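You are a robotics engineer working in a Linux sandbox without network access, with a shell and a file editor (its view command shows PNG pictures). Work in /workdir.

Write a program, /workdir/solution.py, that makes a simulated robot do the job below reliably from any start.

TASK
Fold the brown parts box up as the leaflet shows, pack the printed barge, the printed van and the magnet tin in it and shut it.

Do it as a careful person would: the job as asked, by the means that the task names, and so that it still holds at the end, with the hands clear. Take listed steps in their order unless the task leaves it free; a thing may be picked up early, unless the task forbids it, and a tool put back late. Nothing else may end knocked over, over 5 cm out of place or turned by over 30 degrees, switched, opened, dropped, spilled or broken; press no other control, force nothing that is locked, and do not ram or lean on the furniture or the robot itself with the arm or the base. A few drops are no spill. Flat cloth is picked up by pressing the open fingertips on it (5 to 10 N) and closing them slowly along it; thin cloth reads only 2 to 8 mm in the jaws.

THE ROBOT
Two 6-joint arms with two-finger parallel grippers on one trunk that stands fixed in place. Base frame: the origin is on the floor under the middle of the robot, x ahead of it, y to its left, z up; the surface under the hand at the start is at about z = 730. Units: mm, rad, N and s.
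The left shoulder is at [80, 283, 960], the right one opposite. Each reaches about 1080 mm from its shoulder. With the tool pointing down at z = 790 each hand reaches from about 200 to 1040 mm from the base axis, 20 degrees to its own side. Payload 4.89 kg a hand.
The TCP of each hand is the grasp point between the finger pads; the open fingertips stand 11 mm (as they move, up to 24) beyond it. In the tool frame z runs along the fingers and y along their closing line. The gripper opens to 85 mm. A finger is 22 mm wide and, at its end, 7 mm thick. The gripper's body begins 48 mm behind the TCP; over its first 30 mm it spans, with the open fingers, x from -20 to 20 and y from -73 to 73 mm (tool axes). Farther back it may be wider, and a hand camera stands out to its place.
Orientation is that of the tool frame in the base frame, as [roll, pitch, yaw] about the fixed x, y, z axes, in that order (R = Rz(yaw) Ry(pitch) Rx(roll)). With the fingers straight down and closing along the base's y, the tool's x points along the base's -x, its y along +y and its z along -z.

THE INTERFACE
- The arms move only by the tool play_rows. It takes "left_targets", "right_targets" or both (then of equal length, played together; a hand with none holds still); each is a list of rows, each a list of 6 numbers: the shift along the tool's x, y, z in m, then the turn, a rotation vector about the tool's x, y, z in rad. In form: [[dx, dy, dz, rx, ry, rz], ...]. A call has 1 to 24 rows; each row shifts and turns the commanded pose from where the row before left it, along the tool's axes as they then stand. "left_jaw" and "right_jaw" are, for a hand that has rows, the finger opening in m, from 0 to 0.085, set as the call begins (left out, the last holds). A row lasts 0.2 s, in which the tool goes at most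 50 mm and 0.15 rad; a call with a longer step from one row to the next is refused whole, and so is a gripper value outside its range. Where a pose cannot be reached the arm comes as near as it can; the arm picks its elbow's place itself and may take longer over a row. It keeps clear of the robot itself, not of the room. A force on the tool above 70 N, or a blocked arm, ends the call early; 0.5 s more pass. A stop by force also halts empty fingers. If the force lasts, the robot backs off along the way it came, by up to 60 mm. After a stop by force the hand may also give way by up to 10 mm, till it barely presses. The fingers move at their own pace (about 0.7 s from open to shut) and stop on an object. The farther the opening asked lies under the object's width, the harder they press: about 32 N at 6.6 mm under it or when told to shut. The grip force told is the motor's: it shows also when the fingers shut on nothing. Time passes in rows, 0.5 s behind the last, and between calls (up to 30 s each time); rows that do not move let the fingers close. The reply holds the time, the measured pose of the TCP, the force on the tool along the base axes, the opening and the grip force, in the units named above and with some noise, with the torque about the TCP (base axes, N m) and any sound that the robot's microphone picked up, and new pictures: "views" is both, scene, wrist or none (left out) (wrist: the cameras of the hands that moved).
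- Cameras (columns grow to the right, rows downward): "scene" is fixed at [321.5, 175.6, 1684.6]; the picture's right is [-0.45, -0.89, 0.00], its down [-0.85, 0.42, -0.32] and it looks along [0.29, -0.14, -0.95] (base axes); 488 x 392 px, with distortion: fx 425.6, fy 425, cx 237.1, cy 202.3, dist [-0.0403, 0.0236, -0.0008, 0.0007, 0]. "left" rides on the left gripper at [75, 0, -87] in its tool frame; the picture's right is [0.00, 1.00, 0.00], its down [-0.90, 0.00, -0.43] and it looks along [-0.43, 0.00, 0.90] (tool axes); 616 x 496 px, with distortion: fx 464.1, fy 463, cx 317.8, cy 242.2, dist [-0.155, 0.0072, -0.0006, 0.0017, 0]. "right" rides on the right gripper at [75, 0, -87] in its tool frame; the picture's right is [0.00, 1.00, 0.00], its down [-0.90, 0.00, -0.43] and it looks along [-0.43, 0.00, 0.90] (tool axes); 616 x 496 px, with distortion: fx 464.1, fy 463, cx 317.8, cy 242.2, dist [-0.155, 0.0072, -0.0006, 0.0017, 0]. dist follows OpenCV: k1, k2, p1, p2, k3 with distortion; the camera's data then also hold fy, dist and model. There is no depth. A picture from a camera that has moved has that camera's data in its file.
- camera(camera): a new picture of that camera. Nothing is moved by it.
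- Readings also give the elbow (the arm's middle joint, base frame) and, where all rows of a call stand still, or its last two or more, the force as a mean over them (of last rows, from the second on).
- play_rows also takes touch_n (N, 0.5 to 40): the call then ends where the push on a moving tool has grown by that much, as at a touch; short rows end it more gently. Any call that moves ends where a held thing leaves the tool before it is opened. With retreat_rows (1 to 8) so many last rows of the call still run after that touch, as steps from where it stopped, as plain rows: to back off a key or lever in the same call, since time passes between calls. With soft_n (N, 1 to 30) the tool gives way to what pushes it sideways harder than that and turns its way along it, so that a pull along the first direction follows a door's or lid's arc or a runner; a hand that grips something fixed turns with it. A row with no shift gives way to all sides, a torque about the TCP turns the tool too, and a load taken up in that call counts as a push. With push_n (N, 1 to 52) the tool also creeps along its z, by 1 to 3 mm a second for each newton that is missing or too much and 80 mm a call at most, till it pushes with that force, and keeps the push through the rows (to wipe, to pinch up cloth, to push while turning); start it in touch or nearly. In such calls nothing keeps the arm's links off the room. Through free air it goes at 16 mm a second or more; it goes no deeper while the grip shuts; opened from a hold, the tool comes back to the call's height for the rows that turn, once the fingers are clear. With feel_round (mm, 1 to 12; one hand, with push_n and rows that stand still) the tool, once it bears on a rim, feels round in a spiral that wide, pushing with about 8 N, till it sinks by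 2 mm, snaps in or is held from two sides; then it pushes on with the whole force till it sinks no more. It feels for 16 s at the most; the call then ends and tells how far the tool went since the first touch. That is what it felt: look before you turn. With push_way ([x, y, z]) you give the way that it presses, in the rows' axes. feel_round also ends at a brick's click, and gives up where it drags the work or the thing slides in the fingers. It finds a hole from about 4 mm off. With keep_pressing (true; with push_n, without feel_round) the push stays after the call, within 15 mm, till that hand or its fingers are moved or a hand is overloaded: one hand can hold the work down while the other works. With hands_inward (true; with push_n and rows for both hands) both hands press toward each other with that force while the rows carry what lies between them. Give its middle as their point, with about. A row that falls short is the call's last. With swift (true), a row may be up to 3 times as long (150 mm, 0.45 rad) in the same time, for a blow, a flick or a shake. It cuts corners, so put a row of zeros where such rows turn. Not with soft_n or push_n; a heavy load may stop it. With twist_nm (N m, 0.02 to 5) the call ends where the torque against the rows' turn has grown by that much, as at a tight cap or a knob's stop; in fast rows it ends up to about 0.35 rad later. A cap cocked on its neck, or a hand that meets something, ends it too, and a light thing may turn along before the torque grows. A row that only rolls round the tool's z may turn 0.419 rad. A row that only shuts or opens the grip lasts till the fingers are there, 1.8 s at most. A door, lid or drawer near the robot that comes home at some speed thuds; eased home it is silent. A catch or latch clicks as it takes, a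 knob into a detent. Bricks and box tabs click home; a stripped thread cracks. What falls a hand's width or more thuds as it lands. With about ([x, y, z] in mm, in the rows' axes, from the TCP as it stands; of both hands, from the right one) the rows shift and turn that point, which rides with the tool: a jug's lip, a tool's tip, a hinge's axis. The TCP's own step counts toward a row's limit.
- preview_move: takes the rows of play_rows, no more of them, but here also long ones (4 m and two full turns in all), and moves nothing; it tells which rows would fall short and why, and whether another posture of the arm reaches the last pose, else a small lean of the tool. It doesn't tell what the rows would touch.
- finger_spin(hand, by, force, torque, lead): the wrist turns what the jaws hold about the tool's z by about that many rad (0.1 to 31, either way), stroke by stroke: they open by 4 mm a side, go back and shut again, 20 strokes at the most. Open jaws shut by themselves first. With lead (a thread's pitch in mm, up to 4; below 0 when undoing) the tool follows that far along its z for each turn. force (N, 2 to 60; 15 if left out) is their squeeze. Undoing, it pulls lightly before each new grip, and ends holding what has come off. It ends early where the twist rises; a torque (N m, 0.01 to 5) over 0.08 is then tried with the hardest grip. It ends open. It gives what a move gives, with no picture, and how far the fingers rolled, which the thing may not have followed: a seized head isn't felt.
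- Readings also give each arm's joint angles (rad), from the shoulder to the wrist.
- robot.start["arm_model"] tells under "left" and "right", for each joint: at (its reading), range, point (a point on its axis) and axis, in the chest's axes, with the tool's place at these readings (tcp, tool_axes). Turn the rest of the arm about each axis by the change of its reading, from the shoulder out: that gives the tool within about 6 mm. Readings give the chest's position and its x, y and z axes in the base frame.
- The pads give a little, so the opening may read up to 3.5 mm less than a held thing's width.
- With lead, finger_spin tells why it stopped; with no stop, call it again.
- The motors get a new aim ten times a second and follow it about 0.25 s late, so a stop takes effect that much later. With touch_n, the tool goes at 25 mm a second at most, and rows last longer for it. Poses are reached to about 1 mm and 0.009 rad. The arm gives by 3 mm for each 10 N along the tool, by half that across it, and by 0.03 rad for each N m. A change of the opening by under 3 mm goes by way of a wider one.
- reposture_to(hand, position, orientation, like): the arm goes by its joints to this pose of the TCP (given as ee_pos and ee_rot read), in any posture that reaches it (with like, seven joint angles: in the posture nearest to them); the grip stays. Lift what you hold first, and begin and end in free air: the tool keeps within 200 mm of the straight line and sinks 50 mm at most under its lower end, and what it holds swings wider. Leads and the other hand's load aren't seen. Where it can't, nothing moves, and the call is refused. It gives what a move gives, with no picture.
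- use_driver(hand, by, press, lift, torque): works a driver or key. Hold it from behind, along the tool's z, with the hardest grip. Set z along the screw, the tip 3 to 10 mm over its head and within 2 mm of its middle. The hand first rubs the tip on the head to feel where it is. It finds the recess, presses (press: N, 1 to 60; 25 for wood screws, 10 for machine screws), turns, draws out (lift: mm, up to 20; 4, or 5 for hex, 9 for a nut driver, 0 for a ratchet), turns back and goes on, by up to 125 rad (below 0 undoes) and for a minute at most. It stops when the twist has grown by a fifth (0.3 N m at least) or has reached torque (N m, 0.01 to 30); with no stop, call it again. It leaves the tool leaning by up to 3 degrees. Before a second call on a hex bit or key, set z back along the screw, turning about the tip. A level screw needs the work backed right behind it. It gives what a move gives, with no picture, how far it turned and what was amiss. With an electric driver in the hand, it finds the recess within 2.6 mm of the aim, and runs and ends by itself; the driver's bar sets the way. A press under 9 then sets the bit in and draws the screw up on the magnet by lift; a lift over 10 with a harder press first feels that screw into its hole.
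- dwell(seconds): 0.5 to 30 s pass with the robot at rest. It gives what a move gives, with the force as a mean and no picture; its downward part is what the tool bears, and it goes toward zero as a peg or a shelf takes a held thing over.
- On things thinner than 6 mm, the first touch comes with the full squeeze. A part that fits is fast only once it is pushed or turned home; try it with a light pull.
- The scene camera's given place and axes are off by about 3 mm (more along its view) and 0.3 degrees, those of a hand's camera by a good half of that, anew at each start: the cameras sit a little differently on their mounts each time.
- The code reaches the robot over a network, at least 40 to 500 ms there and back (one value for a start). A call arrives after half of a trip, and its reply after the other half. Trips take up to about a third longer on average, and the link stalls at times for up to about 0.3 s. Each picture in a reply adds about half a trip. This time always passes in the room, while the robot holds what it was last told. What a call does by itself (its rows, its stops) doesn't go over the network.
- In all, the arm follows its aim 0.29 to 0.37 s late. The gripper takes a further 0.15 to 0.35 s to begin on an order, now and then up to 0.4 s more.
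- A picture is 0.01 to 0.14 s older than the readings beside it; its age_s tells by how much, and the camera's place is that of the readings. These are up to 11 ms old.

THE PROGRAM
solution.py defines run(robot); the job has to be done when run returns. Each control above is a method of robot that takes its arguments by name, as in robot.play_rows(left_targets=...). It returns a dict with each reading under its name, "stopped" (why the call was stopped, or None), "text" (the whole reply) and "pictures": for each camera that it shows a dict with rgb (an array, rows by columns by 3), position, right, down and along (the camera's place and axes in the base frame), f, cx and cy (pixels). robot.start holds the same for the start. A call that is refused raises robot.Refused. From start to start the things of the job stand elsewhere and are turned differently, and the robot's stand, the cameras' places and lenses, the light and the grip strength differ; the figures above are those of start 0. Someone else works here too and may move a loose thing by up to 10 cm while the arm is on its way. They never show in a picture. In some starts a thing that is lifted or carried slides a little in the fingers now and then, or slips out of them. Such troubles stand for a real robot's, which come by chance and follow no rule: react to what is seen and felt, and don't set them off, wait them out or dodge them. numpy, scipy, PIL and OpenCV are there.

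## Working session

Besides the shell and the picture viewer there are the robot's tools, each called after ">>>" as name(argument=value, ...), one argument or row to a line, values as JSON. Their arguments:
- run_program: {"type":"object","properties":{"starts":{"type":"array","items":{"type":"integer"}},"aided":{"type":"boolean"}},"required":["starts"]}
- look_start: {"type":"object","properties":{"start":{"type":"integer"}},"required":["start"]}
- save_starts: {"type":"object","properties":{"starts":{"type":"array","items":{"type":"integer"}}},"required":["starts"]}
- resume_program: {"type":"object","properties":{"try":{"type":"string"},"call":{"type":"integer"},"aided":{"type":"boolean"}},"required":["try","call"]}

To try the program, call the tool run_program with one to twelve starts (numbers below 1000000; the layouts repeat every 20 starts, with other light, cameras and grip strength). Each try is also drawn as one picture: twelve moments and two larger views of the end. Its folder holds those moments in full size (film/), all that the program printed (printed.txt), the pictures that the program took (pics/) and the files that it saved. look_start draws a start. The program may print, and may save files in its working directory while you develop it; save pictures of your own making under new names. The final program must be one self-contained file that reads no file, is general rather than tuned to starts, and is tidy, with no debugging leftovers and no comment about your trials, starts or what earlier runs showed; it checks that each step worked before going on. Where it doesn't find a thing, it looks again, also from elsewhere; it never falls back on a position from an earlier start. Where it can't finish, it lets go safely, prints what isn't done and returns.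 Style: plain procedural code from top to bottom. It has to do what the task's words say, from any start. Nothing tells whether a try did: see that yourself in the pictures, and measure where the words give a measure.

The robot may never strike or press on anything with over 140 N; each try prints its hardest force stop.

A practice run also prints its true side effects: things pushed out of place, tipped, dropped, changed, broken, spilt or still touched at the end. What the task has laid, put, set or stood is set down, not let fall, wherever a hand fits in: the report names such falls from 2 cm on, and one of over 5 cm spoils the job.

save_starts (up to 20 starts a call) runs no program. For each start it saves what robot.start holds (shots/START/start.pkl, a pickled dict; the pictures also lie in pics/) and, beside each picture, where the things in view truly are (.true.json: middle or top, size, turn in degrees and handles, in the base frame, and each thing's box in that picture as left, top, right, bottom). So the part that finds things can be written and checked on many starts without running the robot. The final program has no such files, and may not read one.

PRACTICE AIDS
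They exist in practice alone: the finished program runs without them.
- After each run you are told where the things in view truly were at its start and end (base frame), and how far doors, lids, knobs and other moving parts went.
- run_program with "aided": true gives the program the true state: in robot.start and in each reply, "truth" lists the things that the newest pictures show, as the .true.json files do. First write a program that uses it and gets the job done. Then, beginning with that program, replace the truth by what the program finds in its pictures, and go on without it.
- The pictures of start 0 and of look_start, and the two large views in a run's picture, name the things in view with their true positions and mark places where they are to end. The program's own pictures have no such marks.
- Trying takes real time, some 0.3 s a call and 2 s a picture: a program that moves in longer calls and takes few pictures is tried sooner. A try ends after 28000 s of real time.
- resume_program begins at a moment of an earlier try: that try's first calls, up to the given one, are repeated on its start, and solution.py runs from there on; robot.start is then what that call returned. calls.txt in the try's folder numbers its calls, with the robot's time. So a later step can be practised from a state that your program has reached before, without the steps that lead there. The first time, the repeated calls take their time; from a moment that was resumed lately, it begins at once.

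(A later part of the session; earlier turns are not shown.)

>>> run_program(
  starts=[3,20,4,14,15,16,18,19,7,9],
  aided=true,
)

```text
start 3: the program ran to its end; ended at 1343 s after 419 calls; force stops 0; side effects: none; picture: runs/038_start3/film.png
truly, at the start (base frame, mm): brown parts box middle [586.0, 196.0, 731.0], turned 136.0 degrees; printed barge middle [324.0, 181.0, 739.0], turned 177.0 degrees; brown parts box inside top [585.0, 195.0, 733.0], turned 136.0 degrees; printed van middle [803.0, -25.0, 739.0], turned -148.0 degrees; magnet tin middle [677.0, -3.0, 738.0], turned -104.0 degrees; parts box leaflet middle [813.0, 381.0, 863.0], turned -46.0 degrees; brown parts box inner wall middle [680.0, 295.0, 731.0], turned to 0.0 degrees (shut 90.0, open 0.0); brown parts box wall top middle [662.0, 276.0, 731.0], turned to -0.0 degrees (shut 90.0, open 0.0); brown parts box right front ear middle [571.0, 331.0, 731.0], turned to -0.0 degrees (shut 90.0, open 0.0); brown parts box front wall middle [644.0, 257.0, 731.0], turned to -0.0 degrees (shut 90.0, open 0.0); brown parts box left lid wing middle [540.0, 11.0, 731.0], turned to 0.0 degrees (shut 90.0, open 0.0); brown parts box lid flap middle [422.0, 24.0, 731.0], turned to 0.0 degrees (shut 90.0, open 0.0); brown parts box left front ear middle [721.0, 187.0, 731.0], turned to -0.0 degrees (shut 90.0, open 0.0); brown parts box left back ear middle [604.0, 64.0, 731.0], turned to 0.0 degrees (shut 90.0, open 0.0); brown parts box lid middle [474.0, 78.0, 731.0], turned to -0.0 degrees (shut 90.0, open 0.0); brown parts box right side middle [511.0, 268.0, 731.0], turned to 0.0 degrees (shut 90.0, open 0.0)
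truly, at the end (base frame, mm): brown parts box middle [596.0, 205.0, 731.0], turned 159.0 degrees; printed barge middle [630.0, 180.0, 742.0], turned 68.0 degrees; brown parts box inside top [596.0, 203.0, 733.0], turned 159.0 degrees; printed van middle [572.0, 226.0, 742.0], turned 156.0 degrees; magnet tin middle [695.0, -52.0, 738.0], turned -105.0 degrees; brown parts box right lid wing middle [492.0, 144.0, 826.0], turned to 95.3 degrees (shut 90.0, open 0.0); brown parts box right side middle [521.0, 234.0, 754.0], turned to 91.5 degrees (shut 90.0, open 0.0); brown parts box lid flap middle [555.0, 97.0, 888.0], turned to 50.2 degrees (shut 90.0, open 0.0); brown parts box wall top middle [617.0, 259.0, 776.0], turned to 92.6 degrees (shut 90.0, open 0.0); brown parts box front wall middle [618.0, 262.0, 754.0], turned to 89.4 degrees (shut 90.0, open 0.0); brown parts box inner wall middle [616.0, 256.0, 754.0], turned to 86.5 degrees (shut 90.0, open 0.0); brown parts box right back ear middle [523.0, 170.0, 753.0], turned to 89.0 degrees (shut 90.0, open 0.0); brown parts box lid middle [557.0, 103.0, 819.0], turned to 25.3 degrees (shut 90.0, open 0.0)
truly, parts that move: brown parts box inner wall turns from 90 (shut) to 0 (open) degrees: 0 at the start, 0 to 132.4 on the way, 86.5 at the end; brown parts box wall top turns from 90 (shut) to 0 (open) degrees: -0 at the start, -0 to 95.1 on the way, 92.6 at the end; brown parts box right front ear turns from 90 (shut) to 0 (open) degrees: -0 at the start, -56.6 to 164.7 on the way, 89.6 at the end; brown parts box front wall turns from 90 (shut) to 0 (open) degrees: -0 at the start, -0.1 to 90.7 on the way, 89.4 at the end; brown parts box left lid wing turns from 90 (shut) to 0 (open) degrees: 0 at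 the start, 0 to 167.1 on the way, 95.9 at the end; brown parts box lid flap turns from 90 (shut) to 0 (open) degrees: 0 at the start, 0 to 89.7 on the way, 50.2 at the end; brown parts box left front ear turns from 90 (shut) to 0 (open) degrees: -0 at the start, -28.8 to 168.5 on the way, 89.6 at the end; brown parts box left back ear turns from 90 (shut) to 0 (open) degrees: 0 at the start, -28.8 to 162.6 on the way, 87.1 at the end
pack: the barge is not in its place
pack: the barge cannot be found
pack: the barge cannot be found
~~~~^^^^^^^^^
  File "solution.py", line 1581, in look_again
    locate_items(list(ITEMS), scene)
    ~~~~~~~~~~~~^^^^^^^^^^^^^^^^^^^^
  File "solution.py", line 1105, in locate_items
    raise Trouble(f'the {" and the ".join(missing)} cannot be found')
<run_path>.Trouble: the barge cannot be found

start 20: the program ran to its end; ended at 451 s after 139 calls; force stops 0; side effects: none; picture: runs/038_start20/film.png
truly, at the start (base frame, mm): brown parts box middle [587.0, 86.0, 731.0], turned -8.0 degrees; printed barge middle [462.0, 236.0, 739.0], turned 159.0 degrees; brown parts box inside top [587.0, 88.0, 733.0], turned -8.0 degrees; printed van middle [798.0, 150.0, 739.0], turned -70.0 degrees; magnet tin middle [707.0, -139.0, 738.0], turned -70.0 degrees; brown parts box inner wall middle [568.0, -48.0, 731.0], turned to -0.0 degrees (shut 90.0, open 0.0); brown parts box wall top middle [571.0, -23.0, 731.0], turned to -0.0 degrees (shut 90.0, open 0.0); brown parts box front wall middle [575.0, 3.0, 731.0], turned to -0.0 degrees (shut 90.0, open 0.0); brown parts box left front ear middle [472.0, 15.0, 731.0], turned to -0.0 degrees (shut 90.0, open 0.0); brown parts box right front ear middle [678.0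, -15.0, 731.0], turned to -0.0 degrees (shut 90.0, open 0.0); brown parts box lid flap middle [621.0, 321.0, 731.0], turned to 0.0 degrees (shut 90.0, open 0.0); parts box leaflet middle [895.0, 313.0, 863.0], turned -49.0 degrees; brown parts box lid middle [611.0, 248.0, 731.0], turned to -0.0 degrees (shut 90.0, open 0.0); brown parts box left side middle [484.0, 101.0, 731.0], turned to -0.0 degrees (shut 90.0, open 0.0); brown parts box right lid wing middle [704.0, 237.0, 731.0], turned to 0.0 degrees (shut 90.0, open 0.0); brown parts box right side middle [690.0, 71.0, 731.0], turned to 0.0 degrees (shut 90.0, open 0.0)
truly, at the end (base frame, mm): brown parts box middle [589.0, 85.0, 731.0], turned -8.0 degrees; printed barge middle [381.0, 176.0, 739.0], turned 159.0 degrees; brown parts box inside top [589.0, 86.0, 733.0], turned -8.0 degrees; printed van middle [798.0, 150.0, 739.0], turned -70.0 degrees; magnet tin middle [707.0, -139.0, 738.0], turned -70.0 degrees; brown parts box right back ear middle [652.0, 132.0, 754.0], turned to 94.7 degrees (shut 90.0, open 0.0); brown parts box right side middle [669.0, 73.0, 754.0], turned to 90.1 degrees (shut 90.0, open 0.0); brown parts box right front ear middle [633.0, 22.0, 754.0], turned to 95.7 degrees (shut 90.0, open 0.0); brown parts box back wall middle [601.0, 168.0, 732.0], turned to 0.0 degrees (shut 90.0, open 0.0); brown parts box front wall middle [576.0, 1.0, 732.0], turned to 0.0 degrees (shut 90.0, open 0.0); brown parts box left side middle [486.0, 100.0, 732.0], turned to 0.2 degrees (shut 90.0, open 0.0); brown parts box lid middle [612.0, 246.0, 732.0], turned to -0.1 degrees (shut 90.0, open 0.0); brown parts box wall top middle [573.0, -24.0, 732.0], turned to -0.0 degrees (shut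 90.0, open 0.0); brown parts box left back ear middle [498.0, 182.0, 732.0], turned to 0.2 degrees (shut 90.0, open 0.0); brown parts box right lid wing middle [705.0, 235.0, 732.0], turned to -0.0 degrees (shut 90.0, open 0.0); brown parts box inner wall middle [569.0, -50.0, 732.0], turned to -0.0 degrees (shut 90.0, open 0.0)
truly, parts that move: brown parts box inner wall turns from 90 (shut) to 0 (open) degrees: -0 at the start, -0 to -0 on the way, -0 at the end; brown parts box wall top turns from 90 (shut) to 0 (open) degrees: -0 at the start, -0 to -0 on the way, -0 at the end; brown parts box front wall turns from 90 (shut) to 0 (open) degrees: -0 at the start, -0 to -0 on the way, 0 at the end; brown parts box left front ear turns from 90 (shut) to 0 (open) degrees: -0 at the start, -0 to -0 on the way, -0 at the end; brown parts box right front ear turns from 90 (shut) to 0 (open) degrees: -0 at the start, -46.2 to 166.2 on the way, 95.7 at the end; brown parts box lid flap turns from 90 (shut) to 0 (open) degrees: 0 at the start, 0 to 0 on the way, -0 at the end; brown parts box lid turns from 90 (shut) to 0 (open) degrees: -0 at the start, -0.1 to -0 on the way, -0.1 at the end; brown parts box left side turns from 90 (shut) to 0 (open) degrees: -0 at the start, -0 to 0.2 on the way, 0.2 at the end
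fold_side: the right side did not stay up with its ears in
fold_side: the right side did not stay up with its ears in
fold_side: the right side did not stay up with its ears in
checkpoint('j%d'%i)
    ~~~~~~~~~^^^^^^^^^^
  File "solution.py", line 1592, in persevere
    return action(*arguments)
  File "solution.py", line 1382, in fold_side
    raise Trouble(f'the {name} did not stay up with its ears in')
<run_path>.Trouble: the right side did not stay up with its ears in

start 4: the program ran to its end; ended at 649 s after 202 calls; force stops 0; side effects: none; picture: runs/038_start4/film.png
truly, at the start (base frame, mm): brown parts box middle [579.0, -155.0, 731.0], turned -36.0 degrees; printed barge middle [545.0, 154.0, 739.0], turned -21.0 degrees; brown parts box inside top [580.0, -153.0, 733.0], turned -36.0 degrees; printed van middle [738.0, -257.0, 739.0], turned -53.0 degrees; magnet tin middle [832.0, -190.0, 738.0], turned 49.0 degrees; brown parts box left lid wing middle [601.0, 34.0, 731.0], turned to 0.0 degrees (shut 90.0, open 0.0); brown parts box lid flap middle [719.0, 38.0, 731.0], turned to 0.0 degrees (shut 90.0, open 0.0); brown parts box lid middle [675.0, -23.0, 731.0], turned to -0.0 degrees (shut 90.0, open 0.0); brown parts box left back ear middle [544.0, -26.0, 731.0], turned to 0.0 degrees (shut 90.0, open 0.0); brown parts box back wall middle [629.0, -87.0, 731.0], turned to -0.0 degrees (shut 90.0, open 0.0); parts box leaflet middle [892.0, 181.0, 863.0], turned -42.0 degrees; brown parts box right lid wing middle [752.0, -76.0, 731.0], turned to 0.0 degrees (shut 90.0, open 0.0); brown parts box right front ear middle [612.0, -286.0, 731.0], turned to -0.0 degrees (shut 90.0, open 0.0); brown parts box left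 side middle [495.0, -94.0, 731.0], turned to 0.0 degrees (shut 90.0, open 0.0); brown parts box inner wall middle [499.0, -265.0, 731.0], turned to -0.0 degrees (shut 90.0, open 0.0); brown parts box right back ear middle [712.0, -148.0, 731.0], turned to 0.0 degrees (shut 90.0, open 0.0)
truly, at the end (base frame, mm): brown parts box middle [634.0, -110.0, 731.0], turned -37.0 degrees; printed barge middle [545.0, 154.0, 739.0], turned -21.0 degrees; brown parts box inside top [635.0, -109.0, 733.0], turned -37.0 degrees; printed van middle [738.0, -257.0, 739.0], turned -53.0 degrees; magnet tin middle [832.0, -190.0, 738.0], turned 49.0 degrees; brown parts box left back ear middle [625.0, -30.0, 754.0], turned to 87.6 degrees (shut 90.0, open 0.0); brown parts box left side middle [569.0, -62.0, 754.0], turned to 90.6 degrees (shut 90.0, open 0.0); brown parts box back wall middle [685.0, -43.0, 731.0], turned to 0.0 degrees (shut 90.0, open 0.0); brown parts box right back ear middle [715.0, -96.0, 754.0], turned to 86.8 degrees (shut 90.0, open 0.0); brown parts box left front ear middle [557.0, -127.0, 754.0], turned to 87.7 degrees (shut 90.0, open 0.0); brown parts box inner wall middle [593.0, -166.0, 783.0], turned to 43.4 degrees (shut 90.0, open 0.0); brown parts box left lid wing middle [659.0, 78.0, 732.0], turned to 0.0 degrees (shut 90.0, open 0.0); brown parts box lid middle [732.0, 21.0, 732.0], turned to -0.0 degrees (shut 90.0, open 0.0); brown parts box right side middle [700.0, -159.0, 754.0], turned to 90.4 degrees (shut 90.0, open 0.0); brown parts box front wall middle [589.0, -171.0, 749.0], turned to 50.5 degrees (shut 90.0, open 0.0); brown parts box wall top middle [581.0, -182.0, 770.0], turned to 57.2 degrees (shut 90.0, open 0.0)
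truly, parts that move: brown parts box left lid wing turns from 90 (shut) to 0 (open) degrees: 0 at the start, 0 to 0 on the way, 0 at the end; brown parts box lid flap turns from 90 (shut) to 0 (open) degrees: 0 at the start, 0 to 0 on the way, -0 at the end; brown parts box lid turns from 90 (shut) to 0 (open) degrees: -0 at the start, -0.1 to 0.1 on the way, -0 at the end; brown parts box left back ear turns from 90 (shut) to 0 (open) degrees: 0 at the start, -57.9 to 164.2 on the way, 87.6 at the end; brown parts box back wall turns from 90 (shut) to 0 (open) degrees: -0 at the start, -0.4 to 0.3 on the way, 0 at the end; brown parts box right lid wing turns from 90 (shut) to 0 (open) degrees: 0 at the start, 0 to 0 on the way, 0 at the end; brown parts box right front ear turns from 90 (shut) to 0 (open) degrees: -0 at the start, -63.7 to 161.6 on the way, 87.5 at the end; brown parts box left side turns from 90 (shut) to 0 (open) degrees: 0 at the start, 0 to 154.3 on the way, 90.6 at the end
fold_front: the jaws do not go over the front wall
fold_front: the box is not to be seen
fold_front: the box is not to be seen
^^^
  File "solution.py", line 1592, in persevere
    return action(*arguments)
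  File "solution.py", line 1397, in fold_front
    roles = begin('front', (0, -100))
  File "solution.py", line 1288, in begin
    raise Trouble('the box is not to be seen')
<run_path>.Trouble: the box is not to be seen

start 14: the program ran to its end; ended at 927 s after 317 calls; force stops 0; side effects: none; picture: runs/038_start14/film.png
truly, at the start (base frame, mm): brown parts box middle [711.0, -56.0, 731.0], turned -74.0 degrees; printed barge middle [633.0, 168.0, 739.0], turned -128.0 degrees; brown parts box inside top [712.0, -55.0, 733.0], turned -74.0 degrees; printed van middle [1000.0, -129.0, 739.0], turned 139.0 degrees; magnet tin middle [837.0, -254.0, 738.0], turned -71.0 degrees; brown parts box left front ear middle [598.0, 20.0, 731.0], turned to -0.0 degrees (shut 90.0, open 0.0); brown parts box right front ear middle [657.0, -180.0, 731.0], turned to -0.0 degrees (shut 90.0, open 0.0); brown parts box left side middle [682.0, 44.0, 731.0], turned to 0.0 degrees (shut 90.0, open 0.0); brown parts box right side middle [740.0, -156.0, 731.0], turned to 0.0 degrees (shut 90.0, open 0.0); brown parts box left back ear middle [762.0, 67.0, 731.0], turned to 0.0 degrees (shut 90.0, open 0.0); brown parts box inner wall middle [581.0, -94.0, 731.0], turned to 0.0 degrees (shut 90.0, open 0.0); brown parts box wall top middle [605.0, -87.0, 731.0], turned to -0.0 degrees (shut 90.0, open 0.0); brown parts box front wall middle [630.0, -79.0, 731.0], turned to -0.0 degrees (shut 90.0, open 0.0); brown parts box right back ear middle [820.0, -132.0, 731.0], turned to 0.0 degrees (shut 90.0, open 0.0); brown parts box left lid wing middle [844.0, 81.0, 731.0], turned to 0.0 degrees (shut 90.0, open 0.0); parts box leaflet middle [958.0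, 199.0, 863.0], turned -46.0 degrees
truly, at the end (base frame, mm): brown parts box middle [573.0, -89.0, 731.0], turned -60.0 degrees; printed barge middle [633.0, 168.0, 739.0], turned -128.0 degrees; brown parts box inside top [574.0, -88.0, 733.0], turned -60.0 degrees; magnet tin middle [837.0, -254.0, 738.0], turned -71.0 degrees; brown parts box lid flap middle [672.0, -32.0, 888.0], turned to 50.7 degrees (shut 90.0, open 0.0); brown parts box lid middle [667.0, -35.0, 819.0], turned to 26.2 degrees (shut 90.0, open 0.0); brown parts box right lid wing middle [692.0, -108.0, 826.0], turned to 95.2 degrees (shut 90.0, open 0.0); brown parts box left lid wing middle [616.0, 23.0, 826.0], turned to 95.9 degrees (shut 90.0, open 0.0); brown parts box back wall middle [640.0, -50.0, 748.0], turned to 47.0 degrees (shut 90.0, open 0.0); brown parts box right back ear middle [652.0, -108.0, 754.0], turned to 87.1 degrees (shut 90.0, open 0.0); brown parts box left back ear middle [596.0, -11.0, 754.0], turned to 87.5 degrees (shut 90.0, open 0.0); brown parts box wall top middle [522.0, -118.0, 777.0], turned to 82.9 degrees (shut 90.0, open 0.0); brown parts box right side middle [614.0, -159.0, 754.0], turned to 90.6 degrees (shut 90.0, open 0.0); brown parts box left side middle [532.0, -19.0, 754.0], turned to 90.8 degrees (shut 90.0, open 0.0); brown parts box inner wall middle [525.0, -116.0, 755.0], turned to 96.1 degrees (shut 90.0, open 0.0); brown parts box front wall middle [519.0, -120.0, 754.0], turned to 89.4 degrees (shut 90.0, open 0.0)
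truly, parts that move: brown parts box left front ear turns from 90 (shut) to 0 (open) degrees: -0 at the start, -62.5 to 163.2 on the way, 89.6 at the end; brown parts box right front ear turns from 90 (shut) to 0 (open) degrees: -0 at the start, -63 to 160.6 on the way, 89.6 at the end; brown parts box left side turns from 90 (shut) to 0 (open) degrees: 0 at the start, 0 to 155.7 on the way, 90.8 at the end; brown parts box right side turns from 90 (shut) to 0 (open) degrees: 0 at the start, 0 to 155.8 on the way, 90.6 at the end; brown parts box left back ear turns from 90 (shut) to 0 (open) degrees: 0 at the start, -62.5 to 164 on the way, 87.5 at the end; brown parts box inner wall turns from 90 (shut) to 0 (open) degrees: 0 at the start, 0 to 131.9 on the way, 96.1 at the end; brown parts box wall top turns from 90 (shut) to 0 (open) degrees: -0 at the start, -0 to 84.8 on the way, 82.9 at the end; brown parts box front wall turns from 90 (shut) to 0 (open) degrees: -0 at the start, -0.1 to 90.8 on the way, 89.4 at the end
pack: the van cannot be gripped where it lies
pack: the van cannot be gripped where it lies
pack: the van cannot be gripped where it lies
ce_in_box(name))
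    ~~~~~~~~~~^^^^^^^^^^^^^^^^^^^^^^^^^^
  File "solution.py", line 1211, in shift_item
    carry = pick(name, goal)
  File "solution.py", line 1165, in pick
    raise Trouble(f'the {name} cannot be gripped where it lies')
<run_path>.Trouble: the van cannot be gripped where it lies

start 15: the program ran to its end; ended at 729 s after 231 calls; force stops 1, the hardest at 70 N; side effects: none; picture: runs/038_start15/film.png
truly, at the start (base frame, mm): brown parts box middle [337.0, -354.0, 731.0], turned -52.0 degrees; printed barge middle [416.0, -125.0, 739.0], turned -141.0 degrees; brown parts box inside top [339.0, -353.0, 733.0], turned -52.0 degrees; printed van middle [516.0, -637.0, 739.0], turned -128.0 degrees; magnet tin middle [344.0, -623.0, 738.0], turned -78.0 degrees; brown parts box right side middle [402.0, -436.0, 731.0], turned to 0.0 degrees (shut 90.0, open 0.0); brown parts box right front ear middle [333.0, -489.0, 731.0], turned to -0.0 degrees (shut 90.0, open 0.0); brown parts box right back ear middle [467.0, -384.0, 731.0], turned to 0.0 degrees (shut 90.0, open 0.0); brown parts box front wall middle [271.0, -405.0, 731.0], turned to -0.0 degrees (shut 90.0, open 0.0); brown parts box wall top middle [251.0, -421.0, 731.0], turned to -0.0 degrees (shut 90.0, open 0.0); brown parts box back wall middle [404.0, -302.0, 731.0], turned to -0.0 degrees (shut 90.0, open 0.0); brown parts box inner wall middle [231.0, -437.0, 731.0], turned to 0.0 degrees (shut 90.0, open 0.0); brown parts box right lid wing middle [526.0, -325.0, 731.0], turned to 0.0 degrees (shut 90.0, open 0.0); brown parts box lid flap middle [525.0, -207.0, 731.0], turned to 0.0 degrees (shut 90.0, open 0.0); brown parts box lid middle [466.0, -253.0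, 731.0], turned to -0.0 degrees (shut 90.0, open 0.0); brown parts box left side middle [273.0, -271.0, 731.0], turned to 0.0 degrees (shut 90.0, open 0.0)
truly, at the end (base frame, mm): brown parts box middle [412.0, -187.0, 731.0], turned -58.0 degrees; printed barge middle [578.0, -438.0, 739.0], turned -148.0 degrees; brown parts box inside top [414.0, -186.0, 733.0], turned -58.0 degrees; magnet tin middle [344.0, -623.0, 738.0], turned -78.0 degrees; brown parts box right back ear middle [493.0, -202.0, 753.0], turned to 85.4 degrees (shut 90.0, open 0.0); brown parts box back wall middle [483.0, -142.0, 732.0], turned to 0.0 degrees (shut 90.0, open 0.0); brown parts box left back ear middle [432.0, -108.0, 754.0], turned to 89.0 degrees (shut 90.0, open 0.0); brown parts box right side middle [455.0, -256.0, 754.0], turned to 91.9 degrees (shut 90.0, open 0.0); brown parts box lid middle [550.0, -100.0, 732.0], turned to -0.0 degrees (shut 90.0, open 0.0); brown parts box right lid wing middle [602.0, -178.0, 732.0], turned to 0.1 degrees (shut 90.0, open 0.0); brown parts box left side middle [368.0, -118.0, 754.0], turned to 88.9 degrees (shut 90.0, open 0.0); brown parts box right front ear middle [389.0, -263.0, 753.0], turned to 86.5 degrees (shut 90.0, open 0.0); brown parts box left front ear middle [334.0, -173.0, 755.0], turned to 89.2 degrees (shut 90.0, open 0.0); brown parts box left lid wing middle [503.0, -20.0, 732.0], turned to 0.1 degrees (shut 90.0, open 0.0); brown parts box lid flap middle [613.0, -60.0, 731.0], turned to 0.0 degrees (shut 90.0, open 0.0); brown parts box front wall middle [341.0, -232.0, 732.0], turned to 0.0 degrees (shut 90.0, open 0.0)
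truly, parts that move: brown parts box right side turns from 90 (shut) to 0 (open) degrees: 0 at the start, 0 to 157.4 on the way, 91.9 at the end; brown parts box right front ear turns from 90 (shut) to 0 (open) degrees: -0 at the start, -68.1 to 162.5 on the way, 86.5 at the end; brown parts box right back ear turns from 90 (shut) to 0 (open) degrees: 0 at the start, -68.1 to 160.7 on the way, 85.4 at the end; brown parts box front wall turns from 90 (shut) to 0 (open) degrees: -0 at the start, -0 to 0.1 on the way, 0 at the end; brown parts box wall top turns from 90 (shut) to 0 (open) degrees: -0 at the start, -0 to 0.1 on the way, 0.1 at the end; brown parts box back wall turns from 90 (shut) to 0 (open) degrees: -0 at the start, -0 to 0.2 on the way, 0 at the end; brown parts box inner wall turns from 90 (shut) to 0 (open) degrees: 0 at the start, 0 to 0 on the way, -0 at the end; brown parts box right lid wing turns from 90 (shut) to 0 (open) degrees: 0 at the start, 0 to 0.1 on the way, 0.1 at the end
fold_side: stopped in row 3 (right hand): the force on the tool passed its limit at 70 N (the readings are from after the stop); the commanded pose is now the measured one
fold_front: the left hand cannot look there
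fold_front: the left hand cannot look there
fold_front: the left hand cannot look there
in begin
    if not see_box(look_from(roles.worker, placed(np.array(views)))):
                   ~~~~~~~~~^^^^^^^^^^^^^^^^^^^^^^^^^^^^^^^^^^^^^^^
  File "solution.py", line 953, in look_from
    raise Trouble(f'the {hand} hand cannot look there')
<run_path>.Trouble: the left hand cannot look there

start 16: the program ran to its end; ended at 1239 s after 381 calls; force stops 0; side effects: none; picture: runs/038_start16/film.png
truly, at the start (base frame, mm): brown parts box middle [603.0, -90.0, 731.0], turned -48.0 degrees; printed barge middle [492.0, 122.0, 739.0], turned 179.0 degrees; brown parts box inside top [604.0, -89.0, 733.0], turned -48.0 degrees; printed van middle [893.0, -56.0, 739.0], turned 131.0 degrees; magnet tin middle [806.0, -162.0, 738.0], turned 145.0 degrees; brown parts box right front ear middle [608.0, -226.0, 731.0], turned to -0.0 degrees (shut 90.0, open 0.0); brown parts box right side middle [672.0, -168.0, 731.0], turned to 0.0 degrees (shut 90.0, open 0.0); brown parts box left back ear middle [596.0, 43.0, 731.0], turned to 0.0 degrees (shut 90.0, open 0.0); brown parts box left lid wing middle [664.0, 90.0, 731.0], turned to 0.0 degrees (shut 90.0, open 0.0); brown parts box left side middle [533.0, -13.0, 731.0], turned to 0.0 degrees (shut 90.0, open 0.0); brown parts box right back ear middle [735.0, -112.0, 731.0], turned to 0.0 degrees (shut 90.0, open 0.0); brown parts box wall top middle [521.0, -164.0, 731.0], turned to -0.0 degrees (shut 90.0, open 0.0); brown parts box inner wall middle [502.0, -181.0, 731.0], turned to -0.0 degrees (shut 90.0, open 0.0); brown parts box front wall middle [540.0, -147.0, 731.0], turned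 to -0.0 degrees (shut 90.0, open 0.0); brown parts box back wall middle [666.0, -34.0, 731.0], turned to -0.0 degrees (shut 90.0, open 0.0); brown parts box lid middle [725.0, 18.0, 731.0], turned to -0.0 degrees (shut 90.0, open 0.0)
truly, at the end (base frame, mm): brown parts box middle [587.0, -96.0, 731.0], turned -52.0 degrees; brown parts box inside top [588.0, -95.0, 733.0], turned -52.0 degrees
truly, parts that move: brown parts box right front ear turns from 90 (shut) to 0 (open) degrees: -0 at the start, -46.6 to 160.2 on the way, 89.6 at the end; brown parts box right side turns from 90 (shut) to 0 (open) degrees: 0 at the start, 0 to 151.1 on the way, 90.2 at the end; brown parts box left back ear turns from 90 (shut) to 0 (open) degrees: 0 at the start, -33.5 to 169.8 on the way, 89.4 at the end; brown parts box left lid wing turns from 90 (shut) to 0 (open) degrees: 0 at the start, 0 to 168.3 on the way, 97 at the end; brown parts box left side turns from 90 (shut) to 0 (open) degrees: 0 at the start, 0 to 147.9 on the way, 90.1 at the end; brown parts box right back ear turns from 90 (shut) to 0 (open) degrees: 0 at the start, -46.6 to 163.9 on the way, 89.4 at the end; brown parts box wall top turns from 90 (shut) to 0 (open) degrees: -0 at the start, -0 to 79.6 on the way, 78 at the end; brown parts box inner wall turns from 90 (shut) to 0 (open) degrees: -0 at the start, -0 to 129.3 on the way, 100.9 at the end

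start 18: the program ran to its end; ended at 506 s after 168 calls; force stops 0; side effects: none; picture: runs/038_start18/film.png
truly, at the start (base frame, mm): brown parts box middle [600.0, 47.0, 731.0], turned 127.0 degrees; printed barge middle [402.0, 156.0, 739.0], turned -113.0 degrees; brown parts box inside top [599.0, 46.0, 733.0], turned 127.0 degrees; printed van middle [821.0, 76.0, 739.0], turned 130.0 degrees; magnet tin middle [940.0, 43.0, 738.0], turned -134.0 degrees; brown parts box left lid wing middle [523.0, -127.0, 731.0], turned to 0.0 degrees (shut 90.0, open 0.0); brown parts box left back ear middle [595.0, -86.0, 731.0], turned to 0.0 degrees (shut 90.0, open 0.0); brown parts box right front ear middle [607.0, 183.0, 731.0], turned to -0.0 degrees (shut 90.0, open 0.0); parts box leaflet middle [886.0, 314.0, 863.0], turned -45.0 degrees; brown parts box lid middle [469.0, -50.0, 731.0], turned to -0.0 degrees (shut 90.0, open 0.0); brown parts box left side middle [662.0, -36.0, 731.0], turned to -0.0 degrees (shut 90.0, open 0.0); brown parts box lid flap middle [409.0, -95.0, 731.0], turned to -0.0 degrees (shut 90.0, open 0.0); brown parts box back wall middle [532.0, -3.0, 731.0], turned to -0.0 degrees (shut 90.0, open 0.0); brown parts box right side middle [538.0, 131.0, 731.0], turned to -0.0 degrees (shut 90.0, open 0.0); brown parts box inner wall middle [709.0, 129.0, 731.0], turned to 0.0 degrees (shut 90.0, open 0.0); brown parts box wall top middle [688.0, 113.0, 731.0], turned to -0.0 degrees (shut 90.0, open 0.0)
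truly, at the end (base frame, mm): brown parts box middle [605.0, 47.0, 731.0], turned 127.0 degrees; printed barge middle [402.0, 156.0, 739.0], turned -113.0 degrees; brown parts box inside top [604.0, 46.0, 733.0], turned 127.0 degrees; printed van middle [821.0, 76.0, 739.0], turned 130.0 degrees; magnet tin middle [940.0, 43.0, 738.0], turned -134.0 degrees; brown parts box left back ear middle [593.0, -31.0, 753.0], turned to 92.8 degrees (shut 90.0, open 0.0); brown parts box left side middle [653.0, -17.0, 754.0], turned to 92.0 degrees (shut 90.0, open 0.0); brown parts box right back ear middle [524.0, 56.0, 753.0], turned to 88.0 degrees (shut 90.0, open 0.0); brown parts box left front ear middle [682.0, 39.0, 753.0], turned to 93.2 degrees (shut 90.0, open 0.0); brown parts box right side middle [556.0, 112.0, 754.0], turned to 91.8 degrees (shut 90.0, open 0.0); brown parts box right front ear middle [621.0, 125.0, 753.0], turned to 87.8 degrees (shut 90.0, open 0.0); brown parts box back wall middle [538.0, -4.0, 732.0], turned to 0.1 degrees (shut 90.0, open 0.0); brown parts box front wall middle [672.0, 98.0, 732.0], turned to 0.0 degrees (shut 90.0, open 0.0); brown parts box lid middle [474.0, -51.0, 732.0], turned to -0.2 degrees (shut 90.0, open 0.0); brown parts box wall top middle [693.0, 113.0, 732.0], turned to 0.1 degrees (shut 90.0, open 0.0); brown parts box left lid wing middle [529.0, -127.0, 732.0], turned to -0.0 degrees (shut 90.0, open 0.0)
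truly, parts that move: brown parts box left lid wing turns from 90 (shut) to 0 (open) degrees: 0 at the start, 0 to 0 on the way, -0 at the end; brown parts box left back ear turns from 90 (shut) to 0 (open) degrees: 0 at the start, -62.7 to 160.8 on the way, 92.8 at the end; brown parts box right front ear turns from 90 (shut) to 0 (open) degrees: -0 at the start, -60 to 164.5 on the way, 87.8 at the end; brown parts box lid turns from 90 (shut) to 0 (open) degrees: -0 at the start, -0.2 to -0 on the way, -0.2 at the end; brown parts box left side turns from 90 (shut) to 0 (open) degrees: -0 at the start, -0 to 155.8 on the way, 92 at the end; brown parts box lid flap turns from 90 (shut) to 0 (open) degrees: -0 at the start, -0 to -0 on the way, -0 at the end; brown parts box back wall turns from 90 (shut) to 0 (open) degrees: -0 at the start, -0 to 0.2 on the way, 0.1 at the end; brown parts box right side turns from 90 (shut) to 0 (open) degrees: -0 at the start, -0 to 154.9 on the way, 91.8 at the end
fold_side: the left side did not stay up with its ears in
fold_side: the left side did not stay up with its ears in
fold_side: the left side did not stay up with its ears in
 checkpoint('j%d'%i)
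    ~~~~~~~~~^^^^^^^^^^
  File "solution.py", line 1592, in persevere
    return action(*arguments)
  File "solution.py", line 1382, in fold_side
    raise Trouble(f'the {name} did not stay up with its ears in')
<run_path>.Trouble: the left side did not stay up with its ears in

start 19: the program ran to its end; ended at 822 s after 266 calls; force stops 0; side effects: none; picture: runs/038_start19/film.png
truly, at the start (base frame, mm): brown parts box middle [726.0, 23.0, 731.0], turned 53.0 degrees; printed barge middle [433.0, 63.0, 739.0], turned -16.0 degrees; brown parts box inside top [725.0, 24.0, 733.0], turned 53.0 degrees; printed van middle [821.0, -201.0, 739.0], turned -77.0 degrees; magnet tin middle [701.0, -188.0, 738.0], turned 65.0 degrees; brown parts box lid flap middle [535.0, 165.0, 731.0], turned to 0.0 degrees (shut 90.0, open 0.0); brown parts box right lid wing middle [649.0, 197.0, 731.0], turned to 0.0 degrees (shut 90.0, open 0.0); brown parts box lid middle [595.0, 120.0, 731.0], turned to -0.0 degrees (shut 90.0, open 0.0); brown parts box right back ear middle [721.0, 157.0, 731.0], turned to 0.0 degrees (shut 90.0, open 0.0); brown parts box back wall middle [659.0, 73.0, 731.0], turned to -0.0 degrees (shut 90.0, open 0.0); brown parts box left lid wing middle [537.0, 47.0, 731.0], turned to 0.0 degrees (shut 90.0, open 0.0); brown parts box left front ear middle [734.0, -112.0, 731.0], turned to -0.0 degrees (shut 90.0, open 0.0); parts box leaflet middle [880.0, 278.0, 863.0], turned -42.0 degrees; brown parts box left back ear middle [597.0, -11.0, 731.0], turned to 0.0 degrees (shut 90.0, open 0.0); brown parts box right side middle [788.0, 107.0, 731.0], turned to 0.0 degrees (shut 90.0, open 0.0); brown parts box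 left side middle [664.0, -60.0, 731.0], turned to 0.0 degrees (shut 90.0, open 0.0)
truly, at the end (base frame, mm): brown parts box middle [675.0, 32.0, 731.0], turned 52.0 degrees; printed barge middle [598.0, 317.0, 739.0], turned -15.0 degrees; brown parts box inside top [674.0, 33.0, 733.0], turned 52.0 degrees; printed van middle [821.0, -201.0, 739.0], turned -77.0 degrees; magnet tin middle [701.0, -188.0, 738.0], turned 65.0 degrees; brown parts box right back ear middle [665.0, 111.0, 753.0], turned to 92.4 degrees (shut 90.0, open 0.0); brown parts box right side middle [726.0, 95.0, 754.0], turned to 91.4 degrees (shut 90.0, open 0.0); brown parts box right front ear middle [752.0, 38.0, 753.0], turned to 93.2 degrees (shut 90.0, open 0.0); brown parts box left back ear middle [596.0, 24.0, 753.0], turned to 92.3 degrees (shut 90.0, open 0.0); brown parts box left side middle [625.0, -32.0, 754.0], turned to 91.8 degrees (shut 90.0, open 0.0); brown parts box left front ear middle [688.0, -45.0, 753.0], turned to 92.0 degrees (shut 90.0, open 0.0); brown parts box back wall middle [609.0, 84.0, 732.0], turned to 0.1 degrees (shut 90.0, open 0.0); brown parts box front wall middle [742.0, -21.0, 732.0], turned to 0.0 degrees (shut 90.0, open 0.0); brown parts box wall top middle [762.0, -37.0, 732.0], turned to 0.0 degrees (shut 90.0, open 0.0); brown parts box inner wall middle [782.0, -52.0, 732.0], turned to -0.0 degrees (shut 90.0, open 0.0); brown parts box lid middle [547.0, 133.0, 732.0], turned to -0.1 degrees (shut 90.0, open 0.0)
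truly, parts that move: brown parts box lid flap turns from 90 (shut) to 0 (open) degrees: 0 at the start, 0 to 0 on the way, -0 at the end; brown parts box right lid wing turns from 90 (shut) to 0 (open) degrees: 0 at the start, 0 to 0 on the way, 0 at the end; brown parts box lid turns from 90 (shut) to 0 (open) degrees: -0 at the start, -0.1 to -0 on the way, -0.1 at the end; brown parts box right back ear turns from 90 (shut) to 0 (open) degrees: 0 at the start, -55.2 to 162.6 on the way, 92.4 at the end; brown parts box back wall turns from 90 (shut) to 0 (open) degrees: -0 at the start, -0 to 0.2 on the way, 0.1 at the end; brown parts box left lid wing turns from 90 (shut) to 0 (open) degrees: 0 at the start, 0 to 0 on the way, -0 at the end; brown parts box left front ear turns from 90 (shut) to 0 (open) degrees: -0 at the start, -56.1 to 164.9 on the way, 92 at the end; brown parts box left back ear turns from 90 (shut) to 0 (open) degrees: 0 at the start, -56.1 to 163 on the way, 92.3 at the end
fold_side: the right side did not stay up with its ears in
fold_side: the right side did not stay up with its ears in
fold_side: the left side did not stay up with its ears in
fold_side: the left side did not stay up with its ears in
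fold_side: the left side did not stay up with its ears in
 checkpoint('j%d'%i)
    ~~~~~~~~~^^^^^^^^^^
  File "solution.py", line 1592, in persevere
    return action(*arguments)
  File "solution.py", line 1382, in fold_side
    raise Trouble(f'the {name} did not stay up with its ears in')
<run_path>.Trouble: the left side did not stay up with its ears in

start 7: the program ran to its end; ended at 945 s after 310 calls; force stops 0; side effects: none; picture: runs/038_start7/film.png
truly, at the start (base frame, mm): brown parts box middle [528.0, -58.0, 731.0], turned -78.0 degrees; printed barge middle [587.0, 224.0, 739.0], turned 150.0 degrees; brown parts box inside top [529.0, -57.0, 733.0], turned -78.0 degrees; printed van middle [776.0, -177.0, 739.0], turned 0.0 degrees; magnet tin middle [530.0, -258.0, 738.0], turned 81.0 degrees; brown parts box left back ear middle [588.0, 62.0, 731.0], turned to 0.0 degrees (shut 90.0, open 0.0); brown parts box left side middle [506.0, 44.0, 731.0], turned to 0.0 degrees (shut 90.0, open 0.0); brown parts box left lid wing middle [670.0, 69.0, 731.0], turned to 0.0 degrees (shut 90.0, open 0.0); brown parts box left front ear middle [421.0, 26.0, 731.0], turned to -0.0 degrees (shut 90.0, open 0.0); thumb nut middle [633.0, -639.0, 832.0], turned -90.0 degrees; yellow tray middle [605.0, -475.0, 742.0], turned -90.0 degrees; brown parts box back wall middle [610.0, -40.0, 731.0], turned to -0.0 degrees (shut 90.0, open 0.0); brown parts box lid middle [687.0, -23.0, 731.0], turned to -0.0 degrees (shut 90.0, open 0.0); brown parts box front wall middle [445.0, -75.0, 731.0], turned to -0.0 degrees (shut 90.0, open 0.0); brown parts box wall top middle [420.0, -81.0, 731.0], turned to -0.0 degrees (shut 90.0, open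 0.0); brown parts box lid flap middle [760.0, -7.0, 731.0], turned to 0.0 degrees (shut 90.0, open 0.0)
truly, at the end (base frame, mm): brown parts box middle [524.0, -46.0, 731.0], turned -66.0 degrees; printed barge middle [587.0, 224.0, 739.0], turned 150.0 degrees; brown parts box inside top [526.0, -45.0, 733.0], turned -66.0 degrees; printed van middle [776.0, -177.0, 739.0], turned 0.0 degrees; magnet tin middle [434.0, -239.0, 738.0], turned 83.0 degrees; brown parts box lid flap middle [632.0, 2.0, 887.0], turned to 51.2 degrees (shut 90.0, open 0.0); brown parts box lid middle [624.0, -1.0, 818.0], turned to 24.9 degrees (shut 90.0, open 0.0); brown parts box left lid wing middle [580.0, 61.0, 826.0], turned to 97.0 degrees (shut 90.0, open 0.0); brown parts box right lid wing middle [642.0, -75.0, 826.0], turned to 97.3 degrees (shut 90.0, open 0.0); brown parts box back wall middle [594.0, -15.0, 748.0], turned to 46.9 degrees (shut 90.0, open 0.0); brown parts box left back ear middle [555.0, 29.0, 753.0], turned to 87.9 degrees (shut 90.0, open 0.0); brown parts box right back ear middle [601.0, -73.0, 753.0], turned to 87.9 degrees (shut 90.0, open 0.0); brown parts box wall top middle [471.0, -70.0, 776.0], turned to 92.3 degrees (shut 90.0, open 0.0); brown parts box left side middle [491.0, 28.0, 754.0], turned to 91.5 degrees (shut 90.0, open 0.0); brown parts box right side middle [557.0, -120.0, 754.0], turned to 91.5 degrees (shut 90.0, open 0.0); brown parts box inner wall middle [474.0, -68.0, 754.0], turned to 86.8 degrees (shut 90.0, open 0.0)
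truly, parts that move: brown parts box left back ear turns from 90 (shut) to 0 (open) degrees: 0 at the start, -61.9 to 162.8 on the way, 87.9 at the end; brown parts box left side turns from 90 (shut) to 0 (open) degrees: 0 at the start, 0 to 155.5 on the way, 91.5 at the end; brown parts box left lid wing turns from 90 (shut) to 0 (open) degrees: 0 at the start, 0 to 169.1 on the way, 97 at the end; brown parts box left front ear turns from 90 (shut) to 0 (open) degrees: -0 at the start, -61.9 to 165.7 on the way, 89.6 at the end; brown parts box back wall turns from 90 (shut) to 0 (open) degrees: -0 at the start, -0.2 to 90.5 on the way, 46.9 at the end; brown parts box lid turns from 90 (shut) to 0 (open) degrees: -0 at the start, -0.2 to 53.9 on the way, 24.9 at the end; brown parts box front wall turns from 90 (shut) to 0 (open) degrees: -0 at the start, -0.1 to 90.8 on the way, 89.4 at the end; brown parts box wall top turns from 90 (shut) to 0 (open) degrees: -0 at the start, -0 to 94.1 on the way, 92.3 at the end
pack: the van cannot be gripped where it lies
pack: the van cannot be gripped where it lies
pack: the van cannot be gripped where it lies
ce_in_box(name))
    ~~~~~~~~~~^^^^^^^^^^^^^^^^^^^^^^^^^^
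  File "solution.py", line 1211, in shift_item
    carry = pick(name, goal)
  File "solution.py", line 1165, in pick
    raise Trouble(f'the {name} cannot be gripped where it lies')
<run_path>.Trouble: the van cannot be gripped where it lies

start 9: the program ran to its end; ended at 725 s after 229 calls; force stops 0; side effects: none; picture: runs/038_start9/film.png
truly, at the start (base frame, mm): brown parts box middle [735.0, 117.0, 731.0], turned 123.0 degrees; printed barge middle [494.0, 232.0, 739.0], turned -1.0 degrees; brown parts box inside top [734.0, 116.0, 733.0], turned 123.0 degrees; printed van middle [736.0, -180.0, 739.0], turned 60.0 degrees; magnet tin middle [764.0, -88.0, 738.0], turned -96.0 degrees; brown parts box right side middle [678.0, 204.0, 731.0], turned to 0.0 degrees (shut 90.0, open 0.0); brown parts box right front ear middle [751.0, 251.0, 731.0], turned to -0.0 degrees (shut 90.0, open 0.0); brown parts box right back ear middle [609.0, 158.0, 731.0], turned to 0.0 degrees (shut 90.0, open 0.0); parts box leaflet middle [918.0, 310.0, 863.0], turned -45.0 degrees; brown parts box front wall middle [806.0, 163.0, 731.0], turned to -0.0 degrees (shut 90.0, open 0.0); brown parts box left lid wing middle [648.0, -52.0, 731.0], turned to 0.0 degrees (shut 90.0, open 0.0); brown parts box right lid wing middle [545.0, 104.0, 731.0], turned to 0.0 degrees (shut 90.0, open 0.0); brown parts box wall top middle [828.0, 177.0, 731.0], turned to -0.0 degrees (shut 90.0, open 0.0); brown parts box back wall middle [665.0, 71.0, 731.0], turned to -0.0 degrees (shut 90.0, open 0.0); brown parts box inner wall middle [849.0, 191.0, 731.0], turned to 0.0 degrees (shut 90.0, open 0.0); brown parts box left back ear middle [722.0, -16.0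, 731.0], turned to 0.0 degrees (shut 90.0, open 0.0)
truly, at the end (base frame, mm): brown parts box middle [645.0, 71.0, 731.0], turned 124.0 degrees; printed barge middle [494.0, 232.0, 739.0], turned -1.0 degrees; brown parts box inside top [643.0, 70.0, 733.0], turned 124.0 degrees; printed van middle [736.0, -180.0, 739.0], turned 60.0 degrees; magnet tin middle [811.0, -86.0, 738.0], turned -99.0 degrees; brown parts box left back ear middle [629.0, -6.0, 753.0], turned to 94.3 degrees (shut 90.0, open 0.0); brown parts box left side middle [690.0, 5.0, 754.0], turned to 92.0 degrees (shut 90.0, open 0.0); brown parts box right back ear middle [565.0, 84.0, 753.0], turned to 89.7 degrees (shut 90.0, open 0.0); brown parts box left front ear middle [721.0, 60.0, 753.0], turned to 93.4 degrees (shut 90.0, open 0.0); brown parts box right side middle [599.0, 138.0, 754.0], turned to 91.0 degrees (shut 90.0, open 0.0); brown parts box right front ear middle [664.0, 148.0, 753.0], turned to 87.4 degrees (shut 90.0, open 0.0); brown parts box back wall middle [575.0, 24.0, 732.0], turned to 0.1 degrees (shut 90.0, open 0.0); brown parts box front wall middle [714.0, 119.0, 732.0], turned to 0.0 degrees (shut 90.0, open 0.0); brown parts box lid middle [510.0, -21.0, 732.0], turned to -0.1 degrees (shut 90.0, open 0.0); brown parts box wall top middle [735.0, 134.0, 732.0], turned to 0.1 degrees (shut 90.0, open 0.0); brown parts box left lid wing middle [561.0, -100.0, 732.0], turned to 0.0 degrees (shut 90.0, open 0.0)
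truly, parts that move: brown parts box right side turns from 90 (shut) to 0 (open) degrees: 0 at the start, 0 to 152.8 on the way, 91 at the end; brown parts box right front ear turns from 90 (shut) to 0 (open) degrees: -0 at the start, -52.8 to 163.9 on the way, 87.4 at the end; brown parts box right back ear turns from 90 (shut) to 0 (open) degrees: 0 at the start, -52.8 to 168 on the way, 89.7 at the end; brown parts box front wall turns from 90 (shut) to 0 (open) degrees: -0 at the start, -0 to 0.1 on the way, 0 at the end; brown parts box left lid wing turns from 90 (shut) to 0 (open) degrees: 0 at the start, 0 to 0 on the way, 0 at the end; brown parts box right lid wing turns from 90 (shut) to 0 (open) degrees: 0 at the start, 0 to 0 on the way, 0 at the end; brown parts box wall top turns from 90 (shut) to 0 (open) degrees: -0 at the start, -0 to 0.1 on the way, 0.1 at the end; brown parts box back wall turns from 90 (shut) to 0 (open) degrees: -0 at the start, -0 to 0.2 on the way, 0.1 at the end
fold_side: the left side did not stay up with its ears in
fold_side: the left side did not stay up with its ears in
fold_side: the left side did not stay up with its ears in
 checkpoint('j%d'%i)
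    ~~~~~~~~~^^^^^^^^^^
  File "solution.py", line 1592, in persevere
    return action(*arguments)
  File "solution.py", line 1382, in fold_side
    raise Trouble(f'the {name} did not stay up with its ears in')
<run_path>.Trouble: the left side did not stay up with its ears in
```

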